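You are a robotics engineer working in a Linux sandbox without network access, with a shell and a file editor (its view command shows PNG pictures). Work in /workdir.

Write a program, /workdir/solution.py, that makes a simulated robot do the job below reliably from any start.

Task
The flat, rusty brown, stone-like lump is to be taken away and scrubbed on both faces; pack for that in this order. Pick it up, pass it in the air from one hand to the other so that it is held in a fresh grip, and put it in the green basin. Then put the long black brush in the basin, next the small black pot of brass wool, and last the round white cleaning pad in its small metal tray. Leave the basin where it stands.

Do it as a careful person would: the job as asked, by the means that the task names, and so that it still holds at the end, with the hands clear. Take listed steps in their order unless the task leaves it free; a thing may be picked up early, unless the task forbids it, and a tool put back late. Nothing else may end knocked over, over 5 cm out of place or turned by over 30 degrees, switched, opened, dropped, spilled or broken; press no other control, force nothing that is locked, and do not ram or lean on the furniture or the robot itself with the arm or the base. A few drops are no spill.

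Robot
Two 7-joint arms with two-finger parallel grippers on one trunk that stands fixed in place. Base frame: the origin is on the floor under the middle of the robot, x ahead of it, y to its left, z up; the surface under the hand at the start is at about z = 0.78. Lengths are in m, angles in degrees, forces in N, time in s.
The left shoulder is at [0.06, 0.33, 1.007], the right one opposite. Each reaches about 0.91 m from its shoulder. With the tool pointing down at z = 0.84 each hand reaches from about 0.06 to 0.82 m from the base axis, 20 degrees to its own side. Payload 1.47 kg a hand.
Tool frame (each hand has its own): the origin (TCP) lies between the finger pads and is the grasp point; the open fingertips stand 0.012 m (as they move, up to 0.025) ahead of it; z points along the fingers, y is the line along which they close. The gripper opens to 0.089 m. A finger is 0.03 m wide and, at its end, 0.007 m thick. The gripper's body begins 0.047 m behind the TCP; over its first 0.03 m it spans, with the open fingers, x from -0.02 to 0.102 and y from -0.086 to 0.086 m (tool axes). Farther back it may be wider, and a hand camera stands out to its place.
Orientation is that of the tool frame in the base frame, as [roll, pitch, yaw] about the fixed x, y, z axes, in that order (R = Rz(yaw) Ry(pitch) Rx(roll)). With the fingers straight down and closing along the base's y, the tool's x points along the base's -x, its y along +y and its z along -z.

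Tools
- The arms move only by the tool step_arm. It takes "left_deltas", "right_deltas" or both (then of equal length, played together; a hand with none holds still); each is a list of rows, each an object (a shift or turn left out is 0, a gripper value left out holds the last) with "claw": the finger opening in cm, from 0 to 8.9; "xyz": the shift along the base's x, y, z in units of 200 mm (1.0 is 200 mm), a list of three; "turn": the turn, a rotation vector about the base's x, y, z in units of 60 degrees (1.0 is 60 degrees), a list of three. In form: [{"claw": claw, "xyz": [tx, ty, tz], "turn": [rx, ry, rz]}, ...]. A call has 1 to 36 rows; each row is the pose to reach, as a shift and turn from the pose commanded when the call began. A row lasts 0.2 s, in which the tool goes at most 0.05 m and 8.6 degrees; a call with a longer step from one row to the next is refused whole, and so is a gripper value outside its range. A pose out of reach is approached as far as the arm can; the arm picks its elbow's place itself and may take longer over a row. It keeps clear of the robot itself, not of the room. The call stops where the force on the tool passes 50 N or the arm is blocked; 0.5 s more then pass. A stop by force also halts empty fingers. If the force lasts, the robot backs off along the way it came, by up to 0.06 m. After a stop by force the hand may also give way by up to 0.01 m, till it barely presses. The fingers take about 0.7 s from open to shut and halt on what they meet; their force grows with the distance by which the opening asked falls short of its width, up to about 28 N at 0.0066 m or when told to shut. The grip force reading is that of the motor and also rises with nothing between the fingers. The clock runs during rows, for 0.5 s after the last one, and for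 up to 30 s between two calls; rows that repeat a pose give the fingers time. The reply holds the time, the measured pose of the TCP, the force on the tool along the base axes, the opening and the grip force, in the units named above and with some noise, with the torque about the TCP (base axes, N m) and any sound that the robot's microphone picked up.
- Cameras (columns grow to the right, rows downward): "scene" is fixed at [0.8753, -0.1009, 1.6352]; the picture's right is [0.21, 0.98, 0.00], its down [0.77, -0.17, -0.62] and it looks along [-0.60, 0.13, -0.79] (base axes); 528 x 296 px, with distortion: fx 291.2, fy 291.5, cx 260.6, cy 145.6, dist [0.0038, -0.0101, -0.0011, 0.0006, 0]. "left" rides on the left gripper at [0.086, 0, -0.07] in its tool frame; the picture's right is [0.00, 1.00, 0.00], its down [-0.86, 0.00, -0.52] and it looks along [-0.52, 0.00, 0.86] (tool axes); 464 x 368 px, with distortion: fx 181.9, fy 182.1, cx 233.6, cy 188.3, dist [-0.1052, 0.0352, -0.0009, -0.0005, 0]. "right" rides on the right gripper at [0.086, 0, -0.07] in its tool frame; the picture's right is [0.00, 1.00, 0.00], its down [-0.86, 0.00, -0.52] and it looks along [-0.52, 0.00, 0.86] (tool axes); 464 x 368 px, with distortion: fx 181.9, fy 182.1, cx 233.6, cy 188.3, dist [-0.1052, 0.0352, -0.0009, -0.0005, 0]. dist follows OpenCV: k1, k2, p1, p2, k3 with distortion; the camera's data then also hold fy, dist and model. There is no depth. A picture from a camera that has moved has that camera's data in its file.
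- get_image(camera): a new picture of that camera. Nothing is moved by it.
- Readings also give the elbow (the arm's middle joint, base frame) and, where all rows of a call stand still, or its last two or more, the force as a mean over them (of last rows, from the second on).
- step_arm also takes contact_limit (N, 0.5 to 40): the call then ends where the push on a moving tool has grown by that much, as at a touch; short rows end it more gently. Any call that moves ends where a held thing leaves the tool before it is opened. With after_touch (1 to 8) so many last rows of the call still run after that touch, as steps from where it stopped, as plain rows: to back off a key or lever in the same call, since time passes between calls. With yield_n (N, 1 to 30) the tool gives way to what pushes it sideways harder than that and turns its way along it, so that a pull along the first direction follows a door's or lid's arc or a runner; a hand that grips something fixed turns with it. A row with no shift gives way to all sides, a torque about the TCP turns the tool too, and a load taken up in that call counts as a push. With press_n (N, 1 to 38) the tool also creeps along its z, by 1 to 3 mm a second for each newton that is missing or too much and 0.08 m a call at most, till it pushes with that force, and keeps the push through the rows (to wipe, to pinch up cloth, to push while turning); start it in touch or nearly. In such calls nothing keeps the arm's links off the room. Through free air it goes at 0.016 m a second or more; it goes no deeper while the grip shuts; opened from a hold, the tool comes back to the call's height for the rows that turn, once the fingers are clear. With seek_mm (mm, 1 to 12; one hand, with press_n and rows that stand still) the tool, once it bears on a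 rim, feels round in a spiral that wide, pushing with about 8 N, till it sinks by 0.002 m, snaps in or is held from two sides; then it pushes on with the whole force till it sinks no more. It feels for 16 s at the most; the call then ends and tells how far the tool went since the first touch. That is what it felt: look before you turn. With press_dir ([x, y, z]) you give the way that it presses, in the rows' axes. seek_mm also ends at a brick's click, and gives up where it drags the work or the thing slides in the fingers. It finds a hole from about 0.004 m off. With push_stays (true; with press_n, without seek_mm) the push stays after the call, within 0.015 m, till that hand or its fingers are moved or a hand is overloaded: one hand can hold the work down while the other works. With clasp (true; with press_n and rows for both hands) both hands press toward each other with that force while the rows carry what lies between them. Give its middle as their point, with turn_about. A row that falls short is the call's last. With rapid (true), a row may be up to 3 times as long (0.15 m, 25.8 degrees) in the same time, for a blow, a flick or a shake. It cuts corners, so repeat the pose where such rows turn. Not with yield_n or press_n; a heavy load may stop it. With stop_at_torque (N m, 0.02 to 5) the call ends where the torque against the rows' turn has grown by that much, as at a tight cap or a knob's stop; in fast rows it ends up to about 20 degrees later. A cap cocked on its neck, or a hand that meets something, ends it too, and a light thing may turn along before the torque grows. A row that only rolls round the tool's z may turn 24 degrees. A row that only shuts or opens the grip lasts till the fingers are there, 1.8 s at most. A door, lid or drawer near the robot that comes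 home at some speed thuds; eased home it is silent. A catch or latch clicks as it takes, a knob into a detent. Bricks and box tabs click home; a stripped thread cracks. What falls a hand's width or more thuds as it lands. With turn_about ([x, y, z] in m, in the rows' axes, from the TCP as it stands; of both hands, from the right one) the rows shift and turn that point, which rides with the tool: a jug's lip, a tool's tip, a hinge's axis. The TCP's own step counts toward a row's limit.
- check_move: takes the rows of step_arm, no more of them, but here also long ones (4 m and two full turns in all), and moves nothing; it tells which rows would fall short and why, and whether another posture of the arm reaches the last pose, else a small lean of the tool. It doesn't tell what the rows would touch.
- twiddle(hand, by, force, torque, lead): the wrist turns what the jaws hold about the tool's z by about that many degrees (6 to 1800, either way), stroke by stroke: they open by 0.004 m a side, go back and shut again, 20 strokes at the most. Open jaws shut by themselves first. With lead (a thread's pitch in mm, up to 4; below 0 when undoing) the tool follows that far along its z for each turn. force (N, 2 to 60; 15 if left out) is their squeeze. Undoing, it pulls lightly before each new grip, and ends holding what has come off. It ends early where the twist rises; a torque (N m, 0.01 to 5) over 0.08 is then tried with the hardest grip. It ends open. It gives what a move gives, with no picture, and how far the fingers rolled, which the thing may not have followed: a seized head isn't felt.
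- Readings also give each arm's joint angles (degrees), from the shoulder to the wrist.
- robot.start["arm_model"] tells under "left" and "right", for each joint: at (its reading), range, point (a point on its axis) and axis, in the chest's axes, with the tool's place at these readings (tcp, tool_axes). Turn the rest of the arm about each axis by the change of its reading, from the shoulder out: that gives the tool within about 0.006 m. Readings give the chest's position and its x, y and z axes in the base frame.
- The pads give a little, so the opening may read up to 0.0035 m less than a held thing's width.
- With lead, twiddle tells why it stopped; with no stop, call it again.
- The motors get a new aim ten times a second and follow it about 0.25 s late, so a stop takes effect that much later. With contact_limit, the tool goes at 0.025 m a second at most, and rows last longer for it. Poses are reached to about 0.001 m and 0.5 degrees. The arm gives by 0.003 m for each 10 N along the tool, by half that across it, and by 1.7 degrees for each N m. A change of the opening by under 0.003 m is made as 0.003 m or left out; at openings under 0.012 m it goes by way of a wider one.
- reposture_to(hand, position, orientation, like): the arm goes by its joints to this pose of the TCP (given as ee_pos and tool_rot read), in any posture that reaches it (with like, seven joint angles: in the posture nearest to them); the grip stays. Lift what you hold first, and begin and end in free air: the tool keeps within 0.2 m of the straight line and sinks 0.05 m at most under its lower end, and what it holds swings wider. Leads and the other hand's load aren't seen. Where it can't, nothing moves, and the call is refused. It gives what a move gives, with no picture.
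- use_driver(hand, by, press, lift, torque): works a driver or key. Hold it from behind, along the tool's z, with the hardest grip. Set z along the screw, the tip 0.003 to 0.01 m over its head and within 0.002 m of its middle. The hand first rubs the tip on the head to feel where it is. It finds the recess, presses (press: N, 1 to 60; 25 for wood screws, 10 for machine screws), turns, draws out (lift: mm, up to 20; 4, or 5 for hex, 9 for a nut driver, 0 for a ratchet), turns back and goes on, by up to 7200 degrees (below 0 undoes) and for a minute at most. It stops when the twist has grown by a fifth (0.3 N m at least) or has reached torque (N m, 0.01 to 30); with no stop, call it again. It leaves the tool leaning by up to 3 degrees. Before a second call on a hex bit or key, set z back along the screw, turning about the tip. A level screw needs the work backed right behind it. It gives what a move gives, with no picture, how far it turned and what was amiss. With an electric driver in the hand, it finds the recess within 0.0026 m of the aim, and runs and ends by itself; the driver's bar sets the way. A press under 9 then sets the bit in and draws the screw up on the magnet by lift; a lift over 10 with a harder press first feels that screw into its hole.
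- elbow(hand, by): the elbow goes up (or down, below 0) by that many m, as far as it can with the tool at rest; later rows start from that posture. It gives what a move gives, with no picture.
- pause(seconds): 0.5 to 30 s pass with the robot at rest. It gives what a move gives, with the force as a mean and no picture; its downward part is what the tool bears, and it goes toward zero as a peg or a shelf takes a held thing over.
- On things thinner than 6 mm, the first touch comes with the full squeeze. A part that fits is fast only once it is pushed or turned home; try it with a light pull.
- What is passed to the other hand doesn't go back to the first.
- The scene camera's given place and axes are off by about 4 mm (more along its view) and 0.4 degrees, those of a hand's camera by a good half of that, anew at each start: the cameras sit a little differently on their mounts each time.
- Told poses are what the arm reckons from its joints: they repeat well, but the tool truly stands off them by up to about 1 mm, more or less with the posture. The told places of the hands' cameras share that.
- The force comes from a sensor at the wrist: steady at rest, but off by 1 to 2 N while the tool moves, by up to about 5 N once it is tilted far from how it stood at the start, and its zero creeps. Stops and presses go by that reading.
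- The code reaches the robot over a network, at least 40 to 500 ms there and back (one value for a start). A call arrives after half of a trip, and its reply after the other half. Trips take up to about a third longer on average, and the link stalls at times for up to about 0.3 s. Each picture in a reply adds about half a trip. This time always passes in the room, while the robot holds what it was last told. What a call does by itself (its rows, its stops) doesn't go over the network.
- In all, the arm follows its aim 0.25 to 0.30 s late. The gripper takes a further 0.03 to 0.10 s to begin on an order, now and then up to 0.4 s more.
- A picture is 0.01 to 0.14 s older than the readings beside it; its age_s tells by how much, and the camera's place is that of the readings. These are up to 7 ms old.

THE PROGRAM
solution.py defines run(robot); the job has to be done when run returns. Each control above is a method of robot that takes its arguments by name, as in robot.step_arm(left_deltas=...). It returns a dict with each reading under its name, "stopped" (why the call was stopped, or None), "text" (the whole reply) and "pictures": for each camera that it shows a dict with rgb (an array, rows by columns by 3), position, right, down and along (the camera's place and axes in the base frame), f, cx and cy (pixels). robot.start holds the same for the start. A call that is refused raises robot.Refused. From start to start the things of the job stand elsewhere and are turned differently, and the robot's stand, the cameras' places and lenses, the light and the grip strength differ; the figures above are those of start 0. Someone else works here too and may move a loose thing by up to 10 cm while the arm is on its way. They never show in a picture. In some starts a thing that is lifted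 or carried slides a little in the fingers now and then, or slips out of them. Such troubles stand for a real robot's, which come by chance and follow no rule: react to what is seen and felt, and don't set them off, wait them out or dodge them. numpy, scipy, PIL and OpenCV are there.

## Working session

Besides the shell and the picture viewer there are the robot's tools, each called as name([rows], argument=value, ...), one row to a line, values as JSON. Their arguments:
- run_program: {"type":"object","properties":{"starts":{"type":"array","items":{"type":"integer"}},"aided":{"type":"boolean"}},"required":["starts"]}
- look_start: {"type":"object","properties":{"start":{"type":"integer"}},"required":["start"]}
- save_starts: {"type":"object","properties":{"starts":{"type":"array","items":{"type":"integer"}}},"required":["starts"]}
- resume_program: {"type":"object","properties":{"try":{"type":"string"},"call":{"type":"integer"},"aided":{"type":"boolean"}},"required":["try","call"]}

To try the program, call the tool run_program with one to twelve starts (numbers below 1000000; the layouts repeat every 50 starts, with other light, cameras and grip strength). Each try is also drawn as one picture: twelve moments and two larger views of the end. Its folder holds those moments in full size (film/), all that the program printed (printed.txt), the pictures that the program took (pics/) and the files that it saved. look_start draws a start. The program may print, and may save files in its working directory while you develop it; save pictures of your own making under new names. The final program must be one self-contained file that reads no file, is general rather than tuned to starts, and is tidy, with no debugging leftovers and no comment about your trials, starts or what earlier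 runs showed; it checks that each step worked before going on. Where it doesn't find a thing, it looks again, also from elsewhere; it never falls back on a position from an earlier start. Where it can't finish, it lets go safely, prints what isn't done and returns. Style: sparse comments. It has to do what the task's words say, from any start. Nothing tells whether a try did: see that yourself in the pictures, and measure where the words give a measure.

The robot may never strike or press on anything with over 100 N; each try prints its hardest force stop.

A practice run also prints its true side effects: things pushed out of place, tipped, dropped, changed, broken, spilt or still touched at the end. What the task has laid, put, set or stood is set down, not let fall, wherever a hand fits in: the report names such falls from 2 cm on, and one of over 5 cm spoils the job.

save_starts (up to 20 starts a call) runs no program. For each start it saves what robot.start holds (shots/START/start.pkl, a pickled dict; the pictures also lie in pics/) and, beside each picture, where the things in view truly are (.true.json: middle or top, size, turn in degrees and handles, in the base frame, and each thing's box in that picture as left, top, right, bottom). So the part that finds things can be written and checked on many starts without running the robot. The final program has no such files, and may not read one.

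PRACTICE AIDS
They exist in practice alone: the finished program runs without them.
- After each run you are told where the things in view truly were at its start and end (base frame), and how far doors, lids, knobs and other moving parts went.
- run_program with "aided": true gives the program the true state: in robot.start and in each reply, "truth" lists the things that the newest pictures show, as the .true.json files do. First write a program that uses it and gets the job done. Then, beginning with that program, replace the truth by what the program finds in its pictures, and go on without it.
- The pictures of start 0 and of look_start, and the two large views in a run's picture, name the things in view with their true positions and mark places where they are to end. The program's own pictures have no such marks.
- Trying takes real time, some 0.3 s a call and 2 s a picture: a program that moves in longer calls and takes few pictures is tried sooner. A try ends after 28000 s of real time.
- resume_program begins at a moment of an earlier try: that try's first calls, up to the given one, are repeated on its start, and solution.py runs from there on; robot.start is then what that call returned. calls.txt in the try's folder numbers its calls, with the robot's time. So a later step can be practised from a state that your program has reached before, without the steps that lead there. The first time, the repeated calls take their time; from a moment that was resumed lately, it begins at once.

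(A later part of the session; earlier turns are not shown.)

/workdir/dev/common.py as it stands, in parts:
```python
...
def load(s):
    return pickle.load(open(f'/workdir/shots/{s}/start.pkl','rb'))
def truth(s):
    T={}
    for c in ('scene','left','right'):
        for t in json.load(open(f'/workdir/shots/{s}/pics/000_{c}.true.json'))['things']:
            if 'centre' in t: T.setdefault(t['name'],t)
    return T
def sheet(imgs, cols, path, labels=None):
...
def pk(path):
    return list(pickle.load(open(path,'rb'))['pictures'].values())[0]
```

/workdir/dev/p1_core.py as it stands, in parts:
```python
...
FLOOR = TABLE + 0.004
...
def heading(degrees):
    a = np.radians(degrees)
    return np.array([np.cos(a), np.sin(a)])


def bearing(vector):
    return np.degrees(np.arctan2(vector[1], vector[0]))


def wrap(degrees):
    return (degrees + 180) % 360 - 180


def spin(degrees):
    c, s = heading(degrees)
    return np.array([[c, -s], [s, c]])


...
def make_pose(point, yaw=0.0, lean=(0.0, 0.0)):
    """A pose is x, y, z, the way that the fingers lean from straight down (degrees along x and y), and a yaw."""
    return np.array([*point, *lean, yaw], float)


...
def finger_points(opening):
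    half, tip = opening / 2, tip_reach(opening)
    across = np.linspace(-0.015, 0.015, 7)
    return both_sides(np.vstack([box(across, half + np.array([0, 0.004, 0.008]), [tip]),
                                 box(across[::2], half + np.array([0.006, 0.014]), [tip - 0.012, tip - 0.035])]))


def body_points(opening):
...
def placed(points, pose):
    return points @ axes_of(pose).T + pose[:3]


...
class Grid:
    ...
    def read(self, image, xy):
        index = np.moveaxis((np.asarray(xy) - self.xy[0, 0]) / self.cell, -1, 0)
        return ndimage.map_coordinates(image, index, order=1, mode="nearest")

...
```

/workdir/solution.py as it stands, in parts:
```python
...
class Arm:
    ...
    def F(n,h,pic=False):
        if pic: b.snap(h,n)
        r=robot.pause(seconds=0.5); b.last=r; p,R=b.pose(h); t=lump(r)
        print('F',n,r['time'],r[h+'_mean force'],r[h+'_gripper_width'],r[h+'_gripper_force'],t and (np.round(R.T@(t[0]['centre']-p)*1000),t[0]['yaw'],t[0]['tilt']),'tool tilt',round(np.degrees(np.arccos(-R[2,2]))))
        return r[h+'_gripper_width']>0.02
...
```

```bash
cd /workdir; cat dev/common.py; cat dev/base0.py; cat dev/t_cal.py; cat solution.py | tail -120
```

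```text
import pickle, json, numpy as np, cv2, glob, os
def load(s):
    return pickle.load(open(f'/workdir/shots/{s}/start.pkl','rb'))
def truth(s):
    T={}
    for c in ('scene','left','right'):
        for t in json.load(open(f'/workdir/shots/{s}/pics/000_{c}.true.json'))['things']:
            if 'centre' in t: T.setdefault(t['name'],t)
    return T
def sheet(imgs, cols, path, labels=None):
    h=max(i.shape[0] for i in imgs); w=max(i.shape[1] for i in imgs)
    rows=(len(imgs)+cols-1)//cols
    S=np.zeros((rows*h,cols*w,3),np.uint8)
    for k,i in enumerate(imgs):
        if i.ndim==2: i=np.dstack([i]*3)
        i=np.ascontiguousarray(i).copy()
        if labels: cv2.putText(i,str(labels[k]),(3,14),cv2.FONT_HERSHEY_SIMPLEX,0.5,(255,255,0),1)
        S[k//cols*h:k//cols*h+i.shape[0],k%cols*w:k%cols*w+i.shape[1]]=i
    cv2.imwrite(path,S[:,:,::-1])
def project(cam,P):
    d=np.asarray(P,float)-np.asarray(cam['position'])
    z=d@np.asarray(cam['along']); zz=np.maximum(z,1e-4)
    x=d@np.asarray(cam['right'])/zz; y=d@np.asarray(cam['down'])/zz
    k1,k2,p1,p2,k3=cam['dist']; r2=x*x+y*y; g=1+r2*(k1+r2*(k2+r2*k3))
    u=cam['f']*(x*g+2*p1*x*y+p2*(r2+2*x*x))+cam['cx']; v=cam['fy']*(y*g+p1*(r2+2*y*y)+2*p2*x*y)+cam['cy']
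    bad=(z<0.01)|(r2>4)
    return np.where(bad,-99,u),np.where(bad,-99,v)
def rays(cam,uv):
    K=np.array([[cam['f'],0,cam['cx']],[0,cam['fy'],cam['cy']],[0,0,1.]])
    n=cv2.undistortPointsIter(np.asarray(uv,float).reshape(-1,1,2),K,np.asarray(cam['dist'],float),None,None,(3,40,1e-9)).reshape(-1,2)
    return n[:,:1]*np.asarray(cam['right'])+n[:,1:]*np.asarray(cam['down'])+np.asarray(cam['along'])
def tri(cams,uvs):
    A=np.zeros((3,3));b=np.zeros(3)
    for c,uv in zip(cams,uvs):
        d=rays(c,[uv])[0]; d/=np.linalg.norm(d); M=np.eye(3)-np.outer(d,d); A+=M; b+=M@c['position']
    return np.linalg.solve(A,b)
def ortho(cam,c,half,z,res,yaw=0):
    g=np.arange(-half,half,res)+res/2
    A,Bb=np.meshgrid(g,g,indexing='ij'); a=np.radians(yaw)
    P=np.stack([c[0]+A*np.cos(a)-Bb*np.sin(a),c[1]+A*np.sin(a)+Bb*np.cos(a),np.full_like(A,z)],-1)
    u,v=project(cam,P)
    return cv2.remap(cam['rgb'],u.astype('f4'),v.astype('f4'),cv2.INTER_CUBIC)
def pk(path):
    return list(pickle.load(open(path,'rb'))['pictures'].values())[0]
import numpy as np, cv2, pickle, time
from scipy.spatial.transform import Rotation as Rot
def rotm(rpy): return Rot.from_euler('xyz',rpy,degrees=True).as_matrix()
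def down(az, tilt=0):
    a=np.radians(az); x=np.array([np.cos(a),np.sin(a),0]); z=np.array([0,0,-1.]); y=np.cross(z,x)
    return Rot.from_rotvec(y*np.radians(tilt)).as_matrix()@np.column_stack([x,y,z])
class B:
    def __init__(s,robot):
        s.r=robot; s.last=robot.start; s.n=0
    def pose(s,h): return np.array(s.last[h+'_ee_pos']), rotm(s.last[h+'_tool_rot'])
    def rows(s,h,p,R,claw=None,step=0.04,n=None):
        p0,R0=s.pose(h); d=np.array(p)-p0; w=Rot.from_matrix((R0 if R is None else R)@R0.T).as_rotvec(degrees=True)
        n=n or int(max(1,np.ceil(np.linalg.norm(d)/step),np.ceil(np.linalg.norm(w)/8)))
        rows=[dict(xyz=list(d*k/n/0.2),turn=list(w*k/n/60)) for k in range(1,n+1)]
        if claw is not None:
            for r in rows: r['claw']=claw*100
        return rows
    def move(s,h,p,R=None,claw=None,step=0.04,**k):
        s.last=s.r.step_arm(**{h+'_deltas':s.rows(h,p,R,claw,step)},**k)
        print('move',h,np.round(p,3),'->',s.last[h+'_ee_pos'],s.last[h+'_tool_rot'],s.last[h+'_joint angles'],s.last['stopped'],list(s.last.get('pictures',{})),s.last['time'])
        return s.last
    def claw(s,h,w):
        s.last=s.r.step_arm(**{h+'_deltas':[dict(claw=w*100)]})
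        print('claw',h,w,s.last[h+'_gripper_width'],s.last[h+'_gripper_force'],s.last[h+'_contact_force'],s.last['stopped'])
    def snap(s,cam,name):
        r=s.r.get_image(camera=cam)
        pickle.dump(r,open(name+'.pkl','wb'))
        return r
def rpy(R): return [float(v) for v in Rot.from_matrix(R).as_euler('xyz',degrees=True)]
def frame(z,x):
    z=np.array(z,float); z/=np.linalg.norm(z); x=np.array(x,float); x-=z*(x@z); x/=np.linalg.norm(x); return np.column_stack([x,np.cross(z,x),z])
from common import *; from p1_core import *
import time
def hp(d,h): return pose_of(np.array(d[h+'_ee_pos']),Rotation.from_euler('xyz',d[h+'_tool_rot'],degrees=True).as_matrix())
O=[];t=time.time()
for s in range(50):
    d=load(s)
    for h in('left','right'): O.append(camera_offset([(View(d['pictures'][h]),hp(d,h))])*1000)
O=np.array(O); print(O.mean(0),O.std(0),np.abs(O).max(0),(time.time()-t)/100, O[:2])
F={}
for s in range(50):
    d=load(s); T=truth(s)
    for c in('scene','left','right'):
        v=View(d['pictures'][c],hidden=None if c=='scene' else own_hand(hp(d,c),0.089))
        F.setdefault('tint',[]).append([0,*v.tint])
        for n,r0,r1,z in [('rusty scrap iron lump',0,.025,.804),('brass wool tip cleaner',0,.022,.806),('brass wool tip cleaner',.029,.033,.81),('alcohol pad',0,.02,.793),('lid',.01,.026,.803),('solder reel',.01,.02,.809),('insulating tape',.021,.029,.799),('flux brush',0,.003,.786),('basin',.12,.14,.887)]:
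            if n not in T: continue
            if c!='scene' and n!='basin' and (T[n]['centre'][0]>0.5 and T[n]['centre'][1]>0.0): continue
            g=Grid(T[n]['centre'],r1,0.002); r=g.radii(r1); m=(r>=r0)&(r<=r1)
            L,a,b,seen=v.colours(at_height(g.xy,z))
            if seen[m].all():
                L0=np.median(v.colours(at_height(Grid(T[n]['centre'],0.08,0.004).xy,TABLE))[0])
                F.setdefault(n+str(r0),[]).append([L[m].mean()-L0,a[m].mean(),b[m].mean()])
np.set_printoptions(precision=2,suppress=True)
for k,v in F.items(): print(k,len(v),*np.percentile(v,[2,10,50,90,98],axis=0).T)
import numpy as np, cv2, pickle, time
from scipy.spatial.transform import Rotation as Rot
def rotm(rpy): return Rot.from_euler('xyz',rpy,degrees=True).as_matrix()
def down(az, tilt=0):
    a=np.radians(az); x=np.array([np.cos(a),np.sin(a),0]); z=np.array([0,0,-1.]); y=np.cross(z,x)
    return Rot.from_rotvec(y*np.radians(tilt)).as_matrix()@np.column_stack([x,y,z])
class B:
    def __init__(s,robot):
        s.r=robot; s.last=robot.start; s.n=0
    def pose(s,h): return np.array(s.last[h+'_ee_pos']), rotm(s.last[h+'_tool_rot'])
    def rows(s,h,p,R,claw=None,step=0.04,n=None):
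        p0,R0=s.pose(h); d=np.array(p)-p0; w=Rot.from_matrix((R0 if R is None else R)@R0.T).as_rotvec(degrees=True)
        n=n or int(max(1,np.ceil(np.linalg.norm(d)/step),np.ceil(np.linalg.norm(w)/8)))
        rows=[dict(xyz=list(d*k/n/0.2),turn=list(w*k/n/60)) for k in range(1,n+1)]
        if claw is not None:
            for r in rows: r['claw']=claw*100
        return rows
    def move(s,h,p,R=None,claw=None,step=0.04,**k):
        s.last=s.r.step_arm(**{h+'_deltas':s.rows(h,p,R,claw,step)},**k)
        print('move',h,np.round(p,3),'->',s.last[h+'_ee_pos'],s.last[h+'_tool_rot'],s.last[h+'_joint angles'],s.last['stopped'],list(s.last.get('pictures',{})),s.last['time'])
        return s.last
    def claw(s,h,w):
        s.last=s.r.step_arm(**{h+'_deltas':[dict(claw=w*100)]})
        print('claw',h,w,s.last[h+'_gripper_width'],s.last[h+'_gripper_force'],s.last[h+'_contact_force'],s.last['stopped'])
    def snap(s,cam,name):
        r=s.r.get_image(camera=cam)
        pickle.dump(r,open(name+'.pkl','wb'))
        return r
def rpy(R): return [float(v) for v in Rot.from_matrix(R).as_euler('xyz',degrees=True)]
def frame(z,x):
    z=np.array(z,float); z/=np.linalg.norm(z); x=np.array(x,float); x-=z*(x@z); x/=np.linalg.norm(x); return np.column_stack([x,np.cross(z,x),z])
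import numpy as np
from scipy.spatial.transform import Rotation as Rot
def turn(axis, deg):
    a=np.radians(deg); x,y,z=axis
    K=np.array([[0,-z,y],[z,0,-x],[-y,x,0]])
    return np.eye(3)+np.sin(a)*K+(1-np.cos(a))*K@K
class Arm:
    def __init__(s,start,h):
        m=start['arm_model'][h]; C=np.array(start['chest axes']).T; o=np.array(start['chest position'])
        s.at=np.array(m['at']); s.lo,s.hi=np.array(m['range']).T
        s.pt=np.array(m['point'])@C.T+o; ax=np.array(m['axis'])@C.T; s.ax=ax/np.linalg.norm(ax,axis=1)[:,None]
        s.tcp=C@m['tcp']+o; s.R=Rot.from_matrix(C@np.array(m['tool_axes']).T).as_matrix()
    def fk(s,q):
        R=np.eye(3); t=np.zeros(3); P=[];A=[]
        for p,a,d in zip(s.pt,s.ax,q-s.at):
            P.append(R@p+t); A.append(R@a); M=turn(a,d); t=t+R@(p-M@p); R=R@M
        return R@s.tcp+t,R@s.R,np.array(P),np.array(A)
    def ik(s,p,R,q,bias=None,it=60):
        q=np.array(q,float)
        for i in range(it):
            p0,R0,P,A=s.fk(q)
            e=np.r_[p-p0,0.3*Rot.from_matrix(R@R0.T).as_rotvec()]
            J=np.vstack([np.cross(A,p0-P).T,0.3*A.T])
            Ji=J.T@np.linalg.inv(J@J.T+2e-4*np.eye(6))
            dq=np.degrees(Ji@e)
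            if bias is not None and i<it-15: dq+=(np.eye(7)-Ji@J)@(bias-q)*0.3
            dq*=min(1,20/max(1e-9,np.abs(dq).max()))
            q=np.clip(q+dq,s.lo+3,s.hi-3)
        return q,np.linalg.norm(e)
import sys
def run(robot):
    out=sys.stdout; sys.stdout=open('log.txt','w')
    try: go(robot)
    finally: sys.stdout.close(); sys.stdout=out
def go(robot):
    b=B(robot); arms={h:Arm(robot.start,h) for h in ('left','right')}
    def rep(h,p,R,seed=[20,20,0,100,0,80,0]):
        q,e=arms[h].ik(np.array(p,float),R,seed,np.array(seed,float))
        b.last=robot.reposture_to(hand=h,position=[float(v) for v in p],orientation=rpy(R),like=[float(v) for v in q])
    def lump(r): return [t for t in r['truth'] if 'lump' in t['name']]
    def F(n,h,pic=False):
        if pic: b.snap(h,n)
        r=robot.pause(seconds=0.5); b.last=r; p,R=b.pose(h); t=lump(r)
        print('F',n,r['time'],r[h+'_mean force'],r[h+'_gripper_width'],r[h+'_gripper_force'],t and (np.round(R.T@(t[0]['centre']-p)*1000),t[0]['yaw'],t[0]['tilt']),'tool tilt',round(np.degrees(np.arccos(-R[2,2]))))
        return r[h+'_gripper_width']>0.02
    t=lump(robot.start)[0]; yaw=t['yaw']
    rep('right',[0.40,-0.30,1.1],down(0))
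    rep('left',[0.40,0.25,1.1],down(0))
    c=np.array(t['centre'])+[0,0,0.005]
    R=down((yaw+138.6-90+90)%180-90)
    b.move('right',c+[0,0,0.10],R); t=lump(b.snap('right','pre'))[0]; print('F moved',np.array(t['centre'])-c); yaw=t['yaw']
    c=np.array(t['centre'])+[0,0,0.005]
    R=down((yaw+138.6-90+90)%180-90)
    b.move('right',c+[0,0,0.03],R)
    b.move('right',c,R,contact_limit=5)
    b.claw('right',0); F('r0','right',1)
    b.move('right',c+[0,0,0.03],R); F('r1','right')
    b.move('right',c+[0,0,0.1],R); F('r2','right'); F('r2','right'); F('r2','right')
    H=np.array([0.36,-0.20,1.03])
    b.move('right',H,R); F('r3','right')
    R1=frame([0,1,0],[np.cos(0.5),0,np.sin(0.5)])
    w=Rot.from_matrix(R1@R.T).as_rotvec()
    for k in (1,2,3):
        b.move('right',H,Rot.from_rotvec(w*k/3).as_matrix()@R)
        if not F('t%d'%k,'right'): return
    M=R1@R.T@Rot.from_euler('z',yaw,degrees=True).as_matrix()
    A=M@[0.30,0.953,0]; off=M@(np.array([0.953,-0.30,0])*0.009+np.array([0.30,0.953,0])*0.0025)
    x=np.cross(A,[0,-1,0]); x*=np.sign(x[0])
    R2=frame([0,-1,0],x)
    b.move('left',H+off+[0,0.10,0],R2); F('h0','left',1)
    b.move('left',H+off+[0,0.03,0],R2)
    b.move('left',H+off+[0,0.002,0],R2,contact_limit=5); F('h1','left')
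    b.claw('left',0.0); F('h2','left',1); F('h2','right')
    b.claw('right',0.089); F('h3','left')
    b.move('right',H-[0,0.12,0],R1); F('h4','left')
    w=Rot.from_matrix(down(0)@R2.T).as_rotvec()
    for k in (1,2,3):
        b.move('left',H+[0,0.03*k,0],Rot.from_rotvec(w*k/3).as_matrix()@R2)
        if not F('u%d'%k,'left'): return
    b.move('left',[0.36,0.13,1.0],down(0)); F('l6','left',1)
    b.move('left',[0.36,0.13,0.82],down(0)); F('l7','left')
    b.move('left',[0.36,0.13,0.79],down(0),contact_limit=4,step=0.002); F('l8','left')
    b.claw('left',0.075); F('l9','left')
    b.move('left',[0.36,0.13,1.0],down(0))
```

```bash
cd /workdir; ls runs/009_start0 runs/010_start0 runs/004_start0 runs/008_start0 runs/006_start0; cat dev/grip.py | head -50; cd dev; python -c "
from common import *
import json
T=truth(0)
for k,v in T.items(): print(k,v)
"
```

```text
runs/004_start0:
basin.pkl
c0.pkl
c40.pkl
calls.txt
film
film.png
lump0.pkl
lump1.pkl
lump2.pkl
lump3.pkl
pics
printed.txt
row0.pkl
row1.pkl
row2.pkl
row3.pkl
solution.py

runs/006_start0:
calls.txt
film
film.png
g0.pkl
g2.pkl
g3.pkl
g4.pkl
g5.pkl
h0.pkl
h1.pkl
h2.pkl
h3.pkl
h4.pkl
h5.pkl
h6.pkl
h7.pkl
pics
printed.txt
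solution.py

runs/008_start0:
calls.txt
film
film.png
orbit.pkl
pics
printed.txt
solution.py

runs/009_start0:
brush0.pkl
brush1.pkl
brush2.pkl
brush3.pkl
brush4.pkl
calls.txt
film
film.png
h0.pkl
h1.pkl
h2.pkl
h3.pkl
h4.pkl
l5.pkl
l6.pkl
l7.pkl
l8.pkl
l9.pkl
log.txt
pad0.pkl
pad1.pkl
pad2.pkl
pad3.pkl
pad4.pkl
pics
printed.txt
r0.pkl
r1.pkl
solution.py
wool0.pkl
wool1.pkl
wool2.pkl
wool3.pkl
wool4.pkl

runs/010_start0:
calls.txt
film
film.png
log.txt
pics
pre.pkl
printed.txt
r0.pkl
solution.py
from common import *; from base0 import down
D='../runs/006_start0/'
ims=[]
for n,az,pl in [('g0',0,'xz'),('g2',0,'xz'),('g3',-90,'yz'),('g4',-90,'yz'),('g5',-90,'yz')]:
    cam=pk(D+n+'.pkl'); R=down(az)
    g=np.arange(-0.125,0.125,0.0005); zz=np.arange(-0.2,0.05,0.0005)
    Z,A=np.meshgrid(zz,g,indexing='ij')
    P=np.array([0.53,0.10,1.05])+Z[...,None]*R[:,2]+A[...,None]*R[:,0 if pl=='xz' else 1]
    u,v=project(cam,P); im=cv2.remap(cam['rgb'],u.astype('f4'),v.astype('f4'),cv2.INTER_CUBIC)
    im=(255*(im/255)**0.7).astype('u1')
    im[::40,::4]=(255,255,0); im[::4,10::40]=(255,255,0); im[400,:]=(255,0,0); im[:,250]=(255,0,0)
    ims.append(im)

sheet(ims,3,'../view/a.png')
rusty scrap iron lump {'name': 'rusty scrap iron lump', 'centre': [0.31, -0.211, 0.792], 'size': [0.09, 0.074, 0.024], 'yaw': -61.0, 'tilt': 0, 'foot_top_z': [0.78, 0.804], 'box': [182, 166, 207, 187]}
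flux brush {'name': 'flux brush', 'centre': [0.62, -0.015, 0.789], 'size': [0.15, 0.012, 0.018], 'yaw': 94.0, 'tilt': 0, 'foot_top_z': [0.78, 0.798], 'box': [246, 247, 296, 266]}
brass wool tip cleaner {'name': 'brass wool tip cleaner', 'centre': [0.54, 0.13, 0.795], 'size': [0.068, 0.066, 0.03], 'yaw': 90.0, 'tilt': 0, 'foot_top_z': [0.78, 0.81], 'box': [300, 207, 323, 231]}
alcohol pad {'name': 'alcohol pad', 'centre': [0.616, 0.123, 0.787], 'size': [0.056, 0.055, 0.014], 'yaw': 86.0, 'tilt': 0, 'foot_top_z': [0.78, 0.793], 'box': [307, 235, 327, 255]}
basin {'name': 'basin', 'centre': [0.34, 0.13, 0.833], 'size': [0.316, 0.308, 0.107], 'yaw': 90.0, 'tilt': 0, 'foot_top_z': [0.78, 0.887], 'box': [247, 116, 345, 197]}
soldering iron {'name': 'soldering iron', 'centre': [0.573, 0.23, 0.825], 'size': [0.21, 0.022, 0.022], 'yaw': -180.0, 'tilt': 0, 'foot_top_z': [0.813, 0.837], 'box': [335, 189, 364, 255]}
soldering station {'name': 'soldering station', 'centre': [0.544, 0.38, 0.83], 'size': [0.12, 0.138, 0.1], 'yaw': 90.0, 'tilt': 0, 'foot_top_z': [0.78, 0.88], 'box': [360, 170, 426, 228]}
insulating tape {'name': 'insulating tape', 'centre': [0.5, -0.165, 0.789], 'size': [0.062, 0.062, 0.019], 'yaw': 90.0, 'tilt': 0, 'foot_top_z': [0.78, 0.799], 'box': [203, 216, 225, 239]}
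lid {'name': 'lid', 'centre': [0.52, -0.07, 0.798], 'size': [0.062, 0.062, 0.01], 'yaw': 90.0, 'tilt': 0, 'foot_top_z': [0.793, 0.803], 'box': [236, 216, 256, 236]}
soldering iron stand {'name': 'soldering iron stand', 'centre': [0.58, 0.23, 0.807], 'size': [0.07, 0.15, 0.055], 'yaw': 90.0, 'tilt': 0, 'foot_top_z': [0.78, 0.835], 'box': [327, 203, 368, 254]}
rosin tin {'name': 'rosin tin', 'centre': [0.52, -0.07, 0.79], 'size': [0.054, 0.054, 0.019], 'yaw': 90.0, 'tilt': 0, 'foot_top_z': [0.78, 0.799]}
soldering station switch {'name': 'soldering station switch', 'centre': [0.611, 0.344, 0.814], 'handles': [[0.615, 0.344, 0.814]], 'moves': 'turns', 'axis': [0.0, -1.0, 0.0], 'pivot': [0.607, 0.344, 0.815], 'now': -12.0, 'shut_open': [-12.0, 12.0], 'box': [385, 222, 393, 227]}
tube neck board {'name': 'tube neck board', 'centre': [0.535, -0.281, 0.789], 'size': [0.07, 0.06, 0.019], 'yaw': 90.0, 'tilt': 7, 'foot_top_z': [0.775, 0.803], 'box': [163, 233, 187, 259]}
solder reel {'name': 'solder reel', 'centre': [0.566, 0.028, 0.794], 'size': [0.074, 0.062, 0.029], 'yaw': 70.0, 'tilt': 0, 'foot_top_z': [0.78, 0.809], 'box': [269, 222, 292, 244]}
temperature dial {'name': 'temperature dial', 'centre': [0.618, 0.398, 0.813], 'handles': [[0.622, 0.398, 0.813]], 'moves': 'turns', 'axis': [-1.0, 0.0, 0.0], 'pivot': [0.606, 0.398, 0.813], 'now': 0.0, 'shut_open': [0.0, 270.0], 'box': [403, 219, 413, 228]}
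```

View /workdir/start0/pics/000_scene.png

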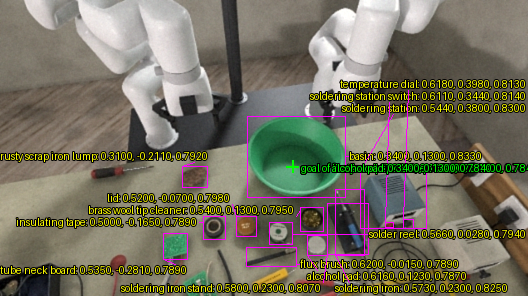

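```bash
cd /workdir/dev; ls ../runs/010_start*/ | head -60; python -c "
from common import *
ims=[];L=[]
for p in ['010_start1/pre','010_start1/r0','010_start1/h0','010_start1/h2','010_start3/h0','010_start3/l6','009_start0/l9','006_start0/h3','004_start0/basin']:
    try: ims.append(pk('../runs/'+p+'.pkl')['rgb']); L.append(p)
    except Exception as e: print(p,e)
sheet(ims,3,'../view/a.png',L)
d=load(0); print(d['arm_model']['left']['range']); print([k for k in d])
"
```

```text
../runs/010_start0/:
calls.txt
film
film.png
log.txt
pics
pre.pkl
printed.txt
r0.pkl
solution.py

../runs/010_start1/:
calls.txt
film
film.png
h0.pkl
h2.pkl
l6.pkl
log.txt
pics
pre.pkl
printed.txt
r0.pkl
solution.py

../runs/010_start2/:
calls.txt
film
film.png
log.txt
pics
pre.pkl
printed.txt
r0.pkl
solution.py

../runs/010_start3/:
calls.txt
film
film.png
h0.pkl
h2.pkl
l6.pkl
log.txt
pics
pre.pkl
printed.txt
r0.pkl
solution.py
[[-175.0, 175.0], [-116.0, 118.0], [-175.0, 175.0], [-3.0, 181.0], [-175.0, 175.0], [-95.0, 178.0], [-175.0, 175.0]]
['stopped', 'text', 'time', 'left_ee_pos', 'left_tool_rot', 'left_contact_force', 'left_torque', 'left_gripper_width', 'left_gripper_force', 'left_joint angles', 'left_elbow', 'right_ee_pos', 'right_tool_rot', 'right_contact_force', 'right_torque', 'right_gripper_width', 'right_gripper_force', 'right_joint angles', 'right_elbow', 'chest position', 'chest axes', 'pictures', 'arm_model']
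```

View /workdir/view/a.png

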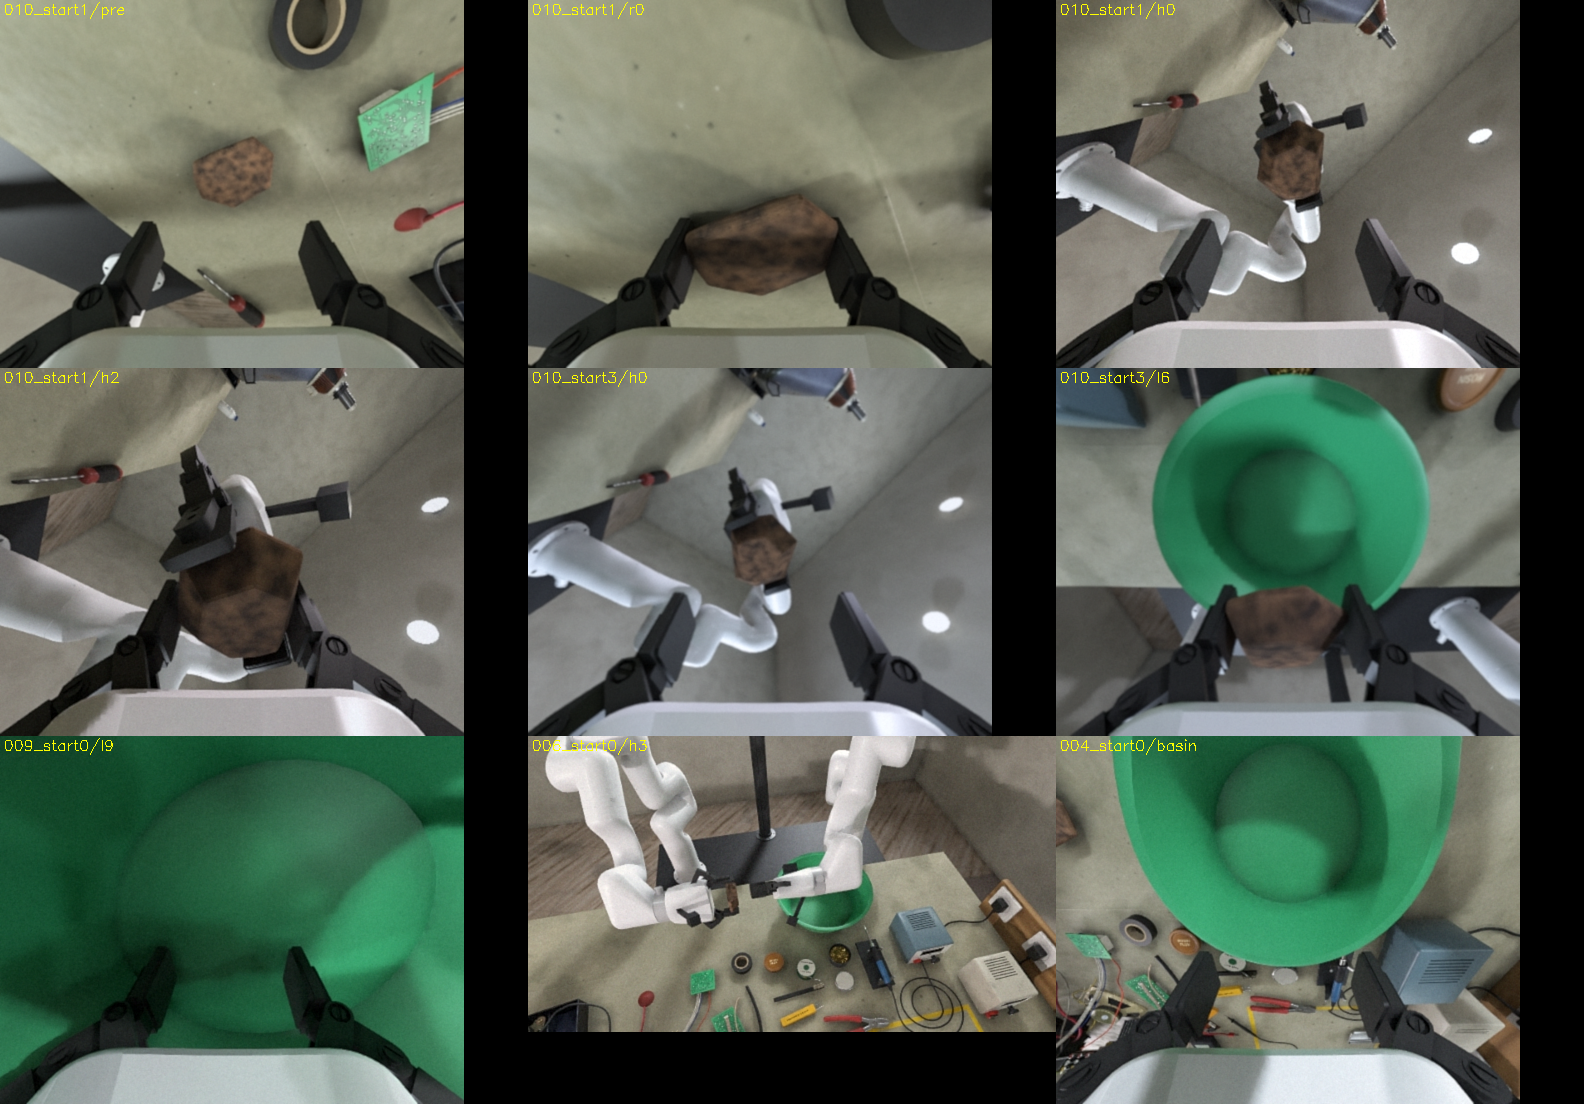

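```bash
cd /workdir/dev; cat > t_layout.py <<'E'
from p1_core import *
WALL=np.array([[0.105,0],[0.115,0.012],[0.123,0.026],[0.143,0.097]])
def wallgap(P):
    r=np.linalg.norm(P[:,:2],axis=1); h=P[:,2]-FLOOR
    g=(np.interp(h,WALL[:,1],WALL[:,0])-r)*0.9
    return np.where(h<0.103,g,np.hypot(np.maximum(g,0),h-0.103)).min()
LUMP=np.array([(-40.4,-19.4),(-44.5,7),(-20.2,34.6),(25.1,29.7),(44.5,-3.7),(33,-25.5),(20.6,-38.7)])/1000
def poly(P,n=5): return np.vstack([np.linspace(a,b,n,endpoint=False) for a,b in zip(P,np.roll(P,-1,0))])
circ=lambda r:np.array([heading(a)*r for a in range(0,360,12)])
shapes=[circ(0.045),np.vstack([np.c_[np.linspace(-.075,.075,31),np.full(31,s)] for s in(-.006,.006)]),circ(.034),circ(.028)]
ops=[.089,.02,.075,.063]; zs=[.022,.026,.028,.023]; hs=[.024,.018,.03,.013]
def dist(k,x,P):
    d=(P-x[:2])@spin(x[2]*1000)
    if k==1: return np.linalg.norm(np.maximum(np.abs(d)-[.075,.006],0),axis=1)+np.minimum((np.abs(d)-[.075,.006]).max(1),0)
    return np.linalg.norm(d,axis=1)-[.045,0,.034,.028][k]
FP=[finger_points(o) for o in ops]; BP=[body_points(o) for o in ops]
def gaps(X):
    X=X.reshape(4,3); G=[]
    for k,x in enumerate(X):
        pose=make_pose([x[0],x[1],FLOOR+zs[k]],x[2]*1000)
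        S=shapes[k]@spin(x[2]*1000).T+x[:2]; F=placed(FP[k],pose)
        G+=[0.107-np.linalg.norm(S,axis=1).max(),wallgap(F),wallgap(placed(BP[k],pose))-0.004]
        for j in range(k):
            G.append(dist(j,X[j],S).min()); low=F[F[:,2]<FLOOR+hs[j]+0.003]
            G.append(dist(j,X[j],low[:,:2]).min() if len(low) else 1)
    return np.array(G)
rng=np.random.default_rng(0); R=[]
for t in range(40):
    x=np.c_[rng.uniform(-.06,.06,(4,2)),rng.uniform(-.18,.18,4)].ravel()
    r=optimize.minimize(lambda v:-v[-1],np.r_[x,-.03],method='SLSQP',constraints=dict(type='ineq',fun=lambda v:gaps(v[:-1])-v[-1]),options=dict(maxiter=60,eps=1e-4,ftol=1e-6))
    X=r.x[:-1].reshape(4,3).copy(); a=bearing(X[0]); X[:,:2]=X[:,:2]@spin(a); X[:,2]=wrap(X[:,2]*1000-a)/1000
    R.append((gaps(r.x[:-1]).min(),X))
for g,X in sorted(R,key=lambda r:-r[0])[:8]: print(round(g*1000,1),np.round(X*1000).tolist())
E
time python t_layout.py; python -c "
from common import *
import collections
H=collections.defaultdict(list)
for s in range(50):
    for n,t in truth(s).items():
        if 'foot_top_z' in t and t['foot_top_z'][1]>0.83: H[n].append(t['centre'][:2]+[t['foot_top_z'][1]]+t['size'][:2])
for n,v in H.items(): print(n,len(v),np.min(v,0),np.max(v,0))
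for s in (4,5,13,31,41,42): print(s,truth(s)['flux brush'])
"
```

```text
9.9 [[52.0, -0.0, 174.0], [-10.0, 54.0, -169.0], [-46.0, -8.0, -44.0], [-2.0, -68.0, 88.0]]
9.4 [[53.0, -0.0, 162.0], [-8.0, -56.0, 172.0], [-9.0, 63.0, -76.0], [-62.0, 15.0, 7.0]]
9.4 [[53.0, 0.0, 151.0], [-8.0, 56.0, -172.0], [-9.0, -63.0, 64.0], [-62.0, -15.0, -7.0]]
8.7 [[53.0, 0.0, 151.0], [-13.0, -55.0, 166.0], [-11.0, 63.0, -72.0], [-46.0, 1.0, -91.0]]
7.9 [[54.0, 0.0, -150.0], [-26.0, -4.0, -130.0], [-50.0, 42.0, -58.0], [5.0, -67.0, 83.0]]
7.9 [[54.0, -0.0, 150.0], [-26.0, -4.0, -130.0], [-50.0, 41.0, -17.0], [1.0, -70.0, 93.0]]
7.9 [[54.0, 0.0, 150.0], [-26.0, 4.0, 130.0], [-50.0, -42.0, 58.0], [7.0, 69.0, -89.0]]
7.8 [[54.0, -0.0, -150.0], [-58.0, -10.0, 99.0], [-19.0, 47.0, -17.0], [-9.0, -50.0, 27.0]]
basin 50 [0.34  0.08  0.887 0.316 0.308] [0.39  0.18  0.887 0.316 0.308]
soldering iron 38 [0.573 0.18  0.837 0.21  0.022] [0.623 0.28  0.837 0.21  0.022]
soldering station 32 [0.544 0.33  0.88  0.12  0.138] [0.594 0.43  0.88  0.12  0.138]
soldering iron stand 27 [0.58  0.18  0.835 0.07  0.15 ] [0.63  0.28  0.835 0.07  0.15 ]
4 {'name': 'flux brush', 'centre': [0.836, 0.128, 0.789], 'size': [0.15, 0.012, 0.018], 'yaw': 64.0, 'tilt': 0, 'foot_top_z': [0.78, 0.798], 'box': [377, 216, 422, 253]}
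5 {'name': 'flux brush', 'centre': [0.333, -0.141, 0.789], 'size': [0.15, 0.012, 0.018], 'yaw': -171.0, 'tilt': 0, 'foot_top_z': [0.78, 0.798], 'box': [198, 192, 232, 228]}
13 {'name': 'flux brush', 'centre': [0.657, -0.11, 0.789], 'size': [0.15, 0.012, 0.018], 'yaw': -174.0, 'tilt': 0, 'foot_top_z': [0.78, 0.798], 'box': [282, 225, 320, 263]}
31 {'name': 'flux brush', 'centre': [0.495, -0.352, 0.789], 'size': [0.15, 0.012, 0.018], 'yaw': -107.0, 'tilt': 0, 'foot_top_z': [0.78, 0.798], 'box': [155, 226, 207, 234]}
41 {'name': 'flux brush', 'centre': [0.376, -0.073, 0.789], 'size': [0.15, 0.012, 0.018], 'yaw': -162.0, 'tilt': 0, 'foot_top_z': [0.78, 0.798], 'box': [229, 191, 266, 220]}
42 {'name': 'flux brush', 'centre': [0.342, -0.224, 0.789], 'size': [0.15, 0.012, 0.018], 'yaw': -162.0, 'tilt': 0, 'foot_top_z': [0.78, 0.798], 'box': [139, 189, 177, 215]}
real	0m23.244s
user	0m23.092s
sys	0m0.151s
```

```bash
cd /workdir/dev; python -c "
from common import *
ims=[];L=[]
for p in ['brush0','brush1','brush2','wool0','wool1','pad0']:
    ims.append(pk('../runs/009_start0/'+p+'.pkl')['rgb']); L.append(p)
sheet(ims,3,'../view/a.png',L)
"
```

```text
(no output)
```

View /workdir/view/a.png

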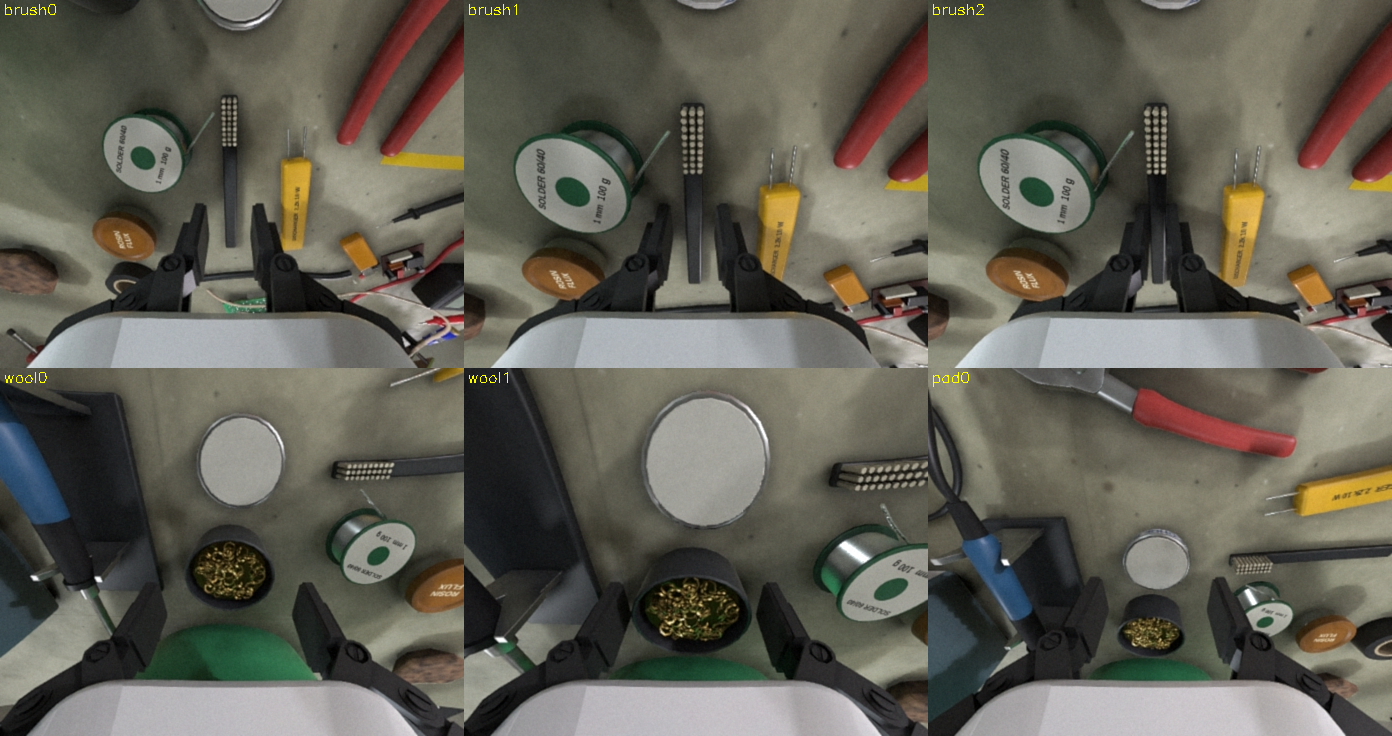

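```bash
cd /workdir/dev; cat > t_shape.py <<'E'
from common import *; from p1_core import *
import pickle
r=pickle.load(open('../runs/010_start1/h2.pkl','rb')); print(r.keys(), [t for t in r['truth'] if 'lump' in t['name']])
print(open('../runs/010_start1/log.txt').read()[:3500])
ims=[]
for p in ['010_start1/h2','010_start3/h2','009_start0/h2','010_start1/l6']:
    im=pk('../runs/'+p+'.pkl')['rgb']; 
    c=im[130:330,130:330]; c=(255*(c/255)**0.6).astype('u1')
    ims.append(cv2.resize(c,None,fx=3.5,fy=3.5,interpolation=cv2.INTER_CUBIC))
sheet(ims,2,'../view/a.png')
E
python t_shape.py
```

```text
dict_keys(['stopped', 'text', 'taken', 'truth', 'pictures']) [{'name': 'rusty scrap iron lump', 'centre': [0.36, -0.195, 1.029], 'size': [0.09, 0.074, 0.024], 'yaw': -180.0, 'tilt': 90, 'foot_top_z': [0.979, 1.079]}]
move right [ 0.38  -0.234  0.897] -> [0.3793, -0.234, 0.8963] [-179.7, 0.1, 55.9] [25.7, -21.2, -8.9, 150.0, -3.9, 51.3, -36.0] None [] 10.0
F moved [ 0.     0.    -0.005]
move right [ 0.38  -0.234  0.827] -> [0.3799, -0.2341, 0.8269] [179.9, -0.1, 55.3] [25.8, -11.6, -9.5, 155.3, -3.2, 36.1, -36.2] None [] 11.6
move right [ 0.38  -0.234  0.797] -> [0.3801, -0.2343, 0.7975] [179.9, 0.0, 55.7] [26.0, -6.1, -9.7, 156.5, -2.2, 29.5, -37.4] None [] 13.6
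claw right 0 0.0808 24.6 [-0.3, -0.2, 0.3] None
F r0 17.0 [-0.03, -0.15, 0.11] 0.0808 24.2 (array([1., 1., 5.]), -172.0, 0) tool tilt 0
move right [ 0.38  -0.234  0.827] -> [0.3786, -0.2347, 0.8242] [-180.0, 0.2, 55.7] [25.6, -11.3, -9.3, 155.5, -3.2, 35.8, -36.6] None [] 17.9
F r1 19.2 [-0.06, -0.32, -8.97] 0.0808 24.5 (array([-0.,  1.,  6.]), -172.0, 0) tool tilt 0
move right [ 0.38  -0.234  0.897] -> [0.3794, -0.2337, 0.8961] [-179.8, -0.1, 55.6] [25.1, -21.4, -8.3, 150.2, -3.6, 51.1, -36.1] None [] 20.5
F r2 21.8 [0.15, -0.27, -8.85] 0.0808 24.5 (array([-0.,  1.,  5.]), -173.0, 0) tool tilt 0
F r2 23.0 [0.15, -0.27, -8.88] 0.0808 24.6 (array([-0.,  1.,  5.]), -173.0, 0) tool tilt 0
F r2 24.3 [0.16, -0.23, -8.89] 0.0808 24.9 (array([-0.,  1.,  5.]), -173.0, 0) tool tilt 0
move right [ 0.36 -0.2   1.03] -> [0.3603, -0.2006, 1.03] [-179.8, -0.1, 55.7] [27.0, -29.9, -3.0, 134.3, -1.3, 75.6, -31.0] None [] 25.9
F r3 27.1 [0.13, -0.29, -8.93] 0.0808 24.6 (array([0., 1., 5.]), -173.0, 0) tool tilt 0
move right [ 0.36 -0.2   1.03] -> [0.3599, -0.1991, 1.0303] [-155.6, -18.2, 44.3] [27.9, -33.1, -19.8, 139.6, 20.4, 72.3, -43.5] None [] 28.7
F t1 30.0 [0.19, -0.32, -9.04] 0.0808 24.7 (array([0., 1., 6.]), -179.0, 30) tool tilt 30
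move right [ 0.36 -0.2   1.03] -> [0.3606, -0.2004, 1.0299] [-124.9, -29.3, 24.3] [32.1, -32.6, -39.6, 146.0, 41.2, 74.2, -57.7] None [] 31.6
F t2 32.8 [-0.05, -0.29, -9.21] 0.0808 24.7 (array([-0.,  0.,  5.]), 179.0, 60) tool tilt 60
move right [ 0.36 -0.2   1.03] -> [0.36, -0.2002, 1.0297] [-90.0, -28.7, 0.0] [41.6, -23.5, -62.8, 151.7, 62.1, 87.2, -75.0] None [] 34.6
F t3 35.8 [0.0, -0.19, -9.33] 0.0808 24.4 (array([-0.,  1.,  5.]), -180.0, 90) tool tilt 90
move left [ 0.351 -0.1    1.033] -> [0.3518, -0.0999, 1.0334] [90.4, 37.7, 0.2] [36.0, -5.4, 0.5, 144.2, 118.9, 66.7, -17.1] None [] 39.0
F h0 40.6 [-2.49, -1.23, 2.84] 0.0888 0.0 (array([ 9.,  2., 95.]), -180.0, 90) tool tilt 90
move left [ 0.351 -0.17   1.033] -> [0.3514, -0.1702, 1.0336] [90.0, 37.4, 0.0] [40.0, 2.9, 5.5, 134.5, 126.7, 60.9, -20.0] None [] 41.8
move left [ 0.351 -0.198  1.033] -> [0.3506, -0.1979, 1.0336] [90.0, 37.4, 0.1] [41.5, 6.3, 7.1, 130.2, 129.1, 58.4, -20.8] None [] 43.7
F h1 44.9 [-2.54, -1.41, 2.7] 0.0888 0.1 (array([10.,  2., -3.]), -180.0, 90) tool tilt 90
claw left 0.0 0.068 24.8 [-3.4, -1.0, 2.8] None
F h2 48.2 [-3.6, -0.59, 2.77] 0.068 25.1 (array([10.,  3., -3.]), -180.0, 90) tool tilt 90
F h2 49.5 [1.24, -0.82, -8.52] 0.0808 24.7 (array([-0.,  1.,  5.]), -180.0, 90) tool tilt 90
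claw right 0.089 0.0888 0.0 [0.2, 0.0, -0.4] None
F h3 51.9 [-2.46, -1.34, -0.06] 0.068 25.0 (array([11.,  3., -3.]), 179.0, 89) tool tilt 90
move right [ 0.36 -0.32  1.03] -> [0.3597, -0.3188, 1.0295] [-90.0, -28.7, 0.0] [55.1, -18.1, -94.1, 137.9, 49.2, 103.4, -76.5] None [] 53.3
F h4 54.5 [-2.45, -1.24, -0.09] 0.068 25.4 (array([10.,  3., -2.]), 179.0, 89) tool tilt 90
move left [ 0.36 -0.17  1.03] -> [0.3599, -0.1706, 1.0292] [122.8, 25.6, 7.3] [41.6, 1.5, 6.8, 122.4, 82.0, 42.2, 10.2] None [] 56.3
F 
```

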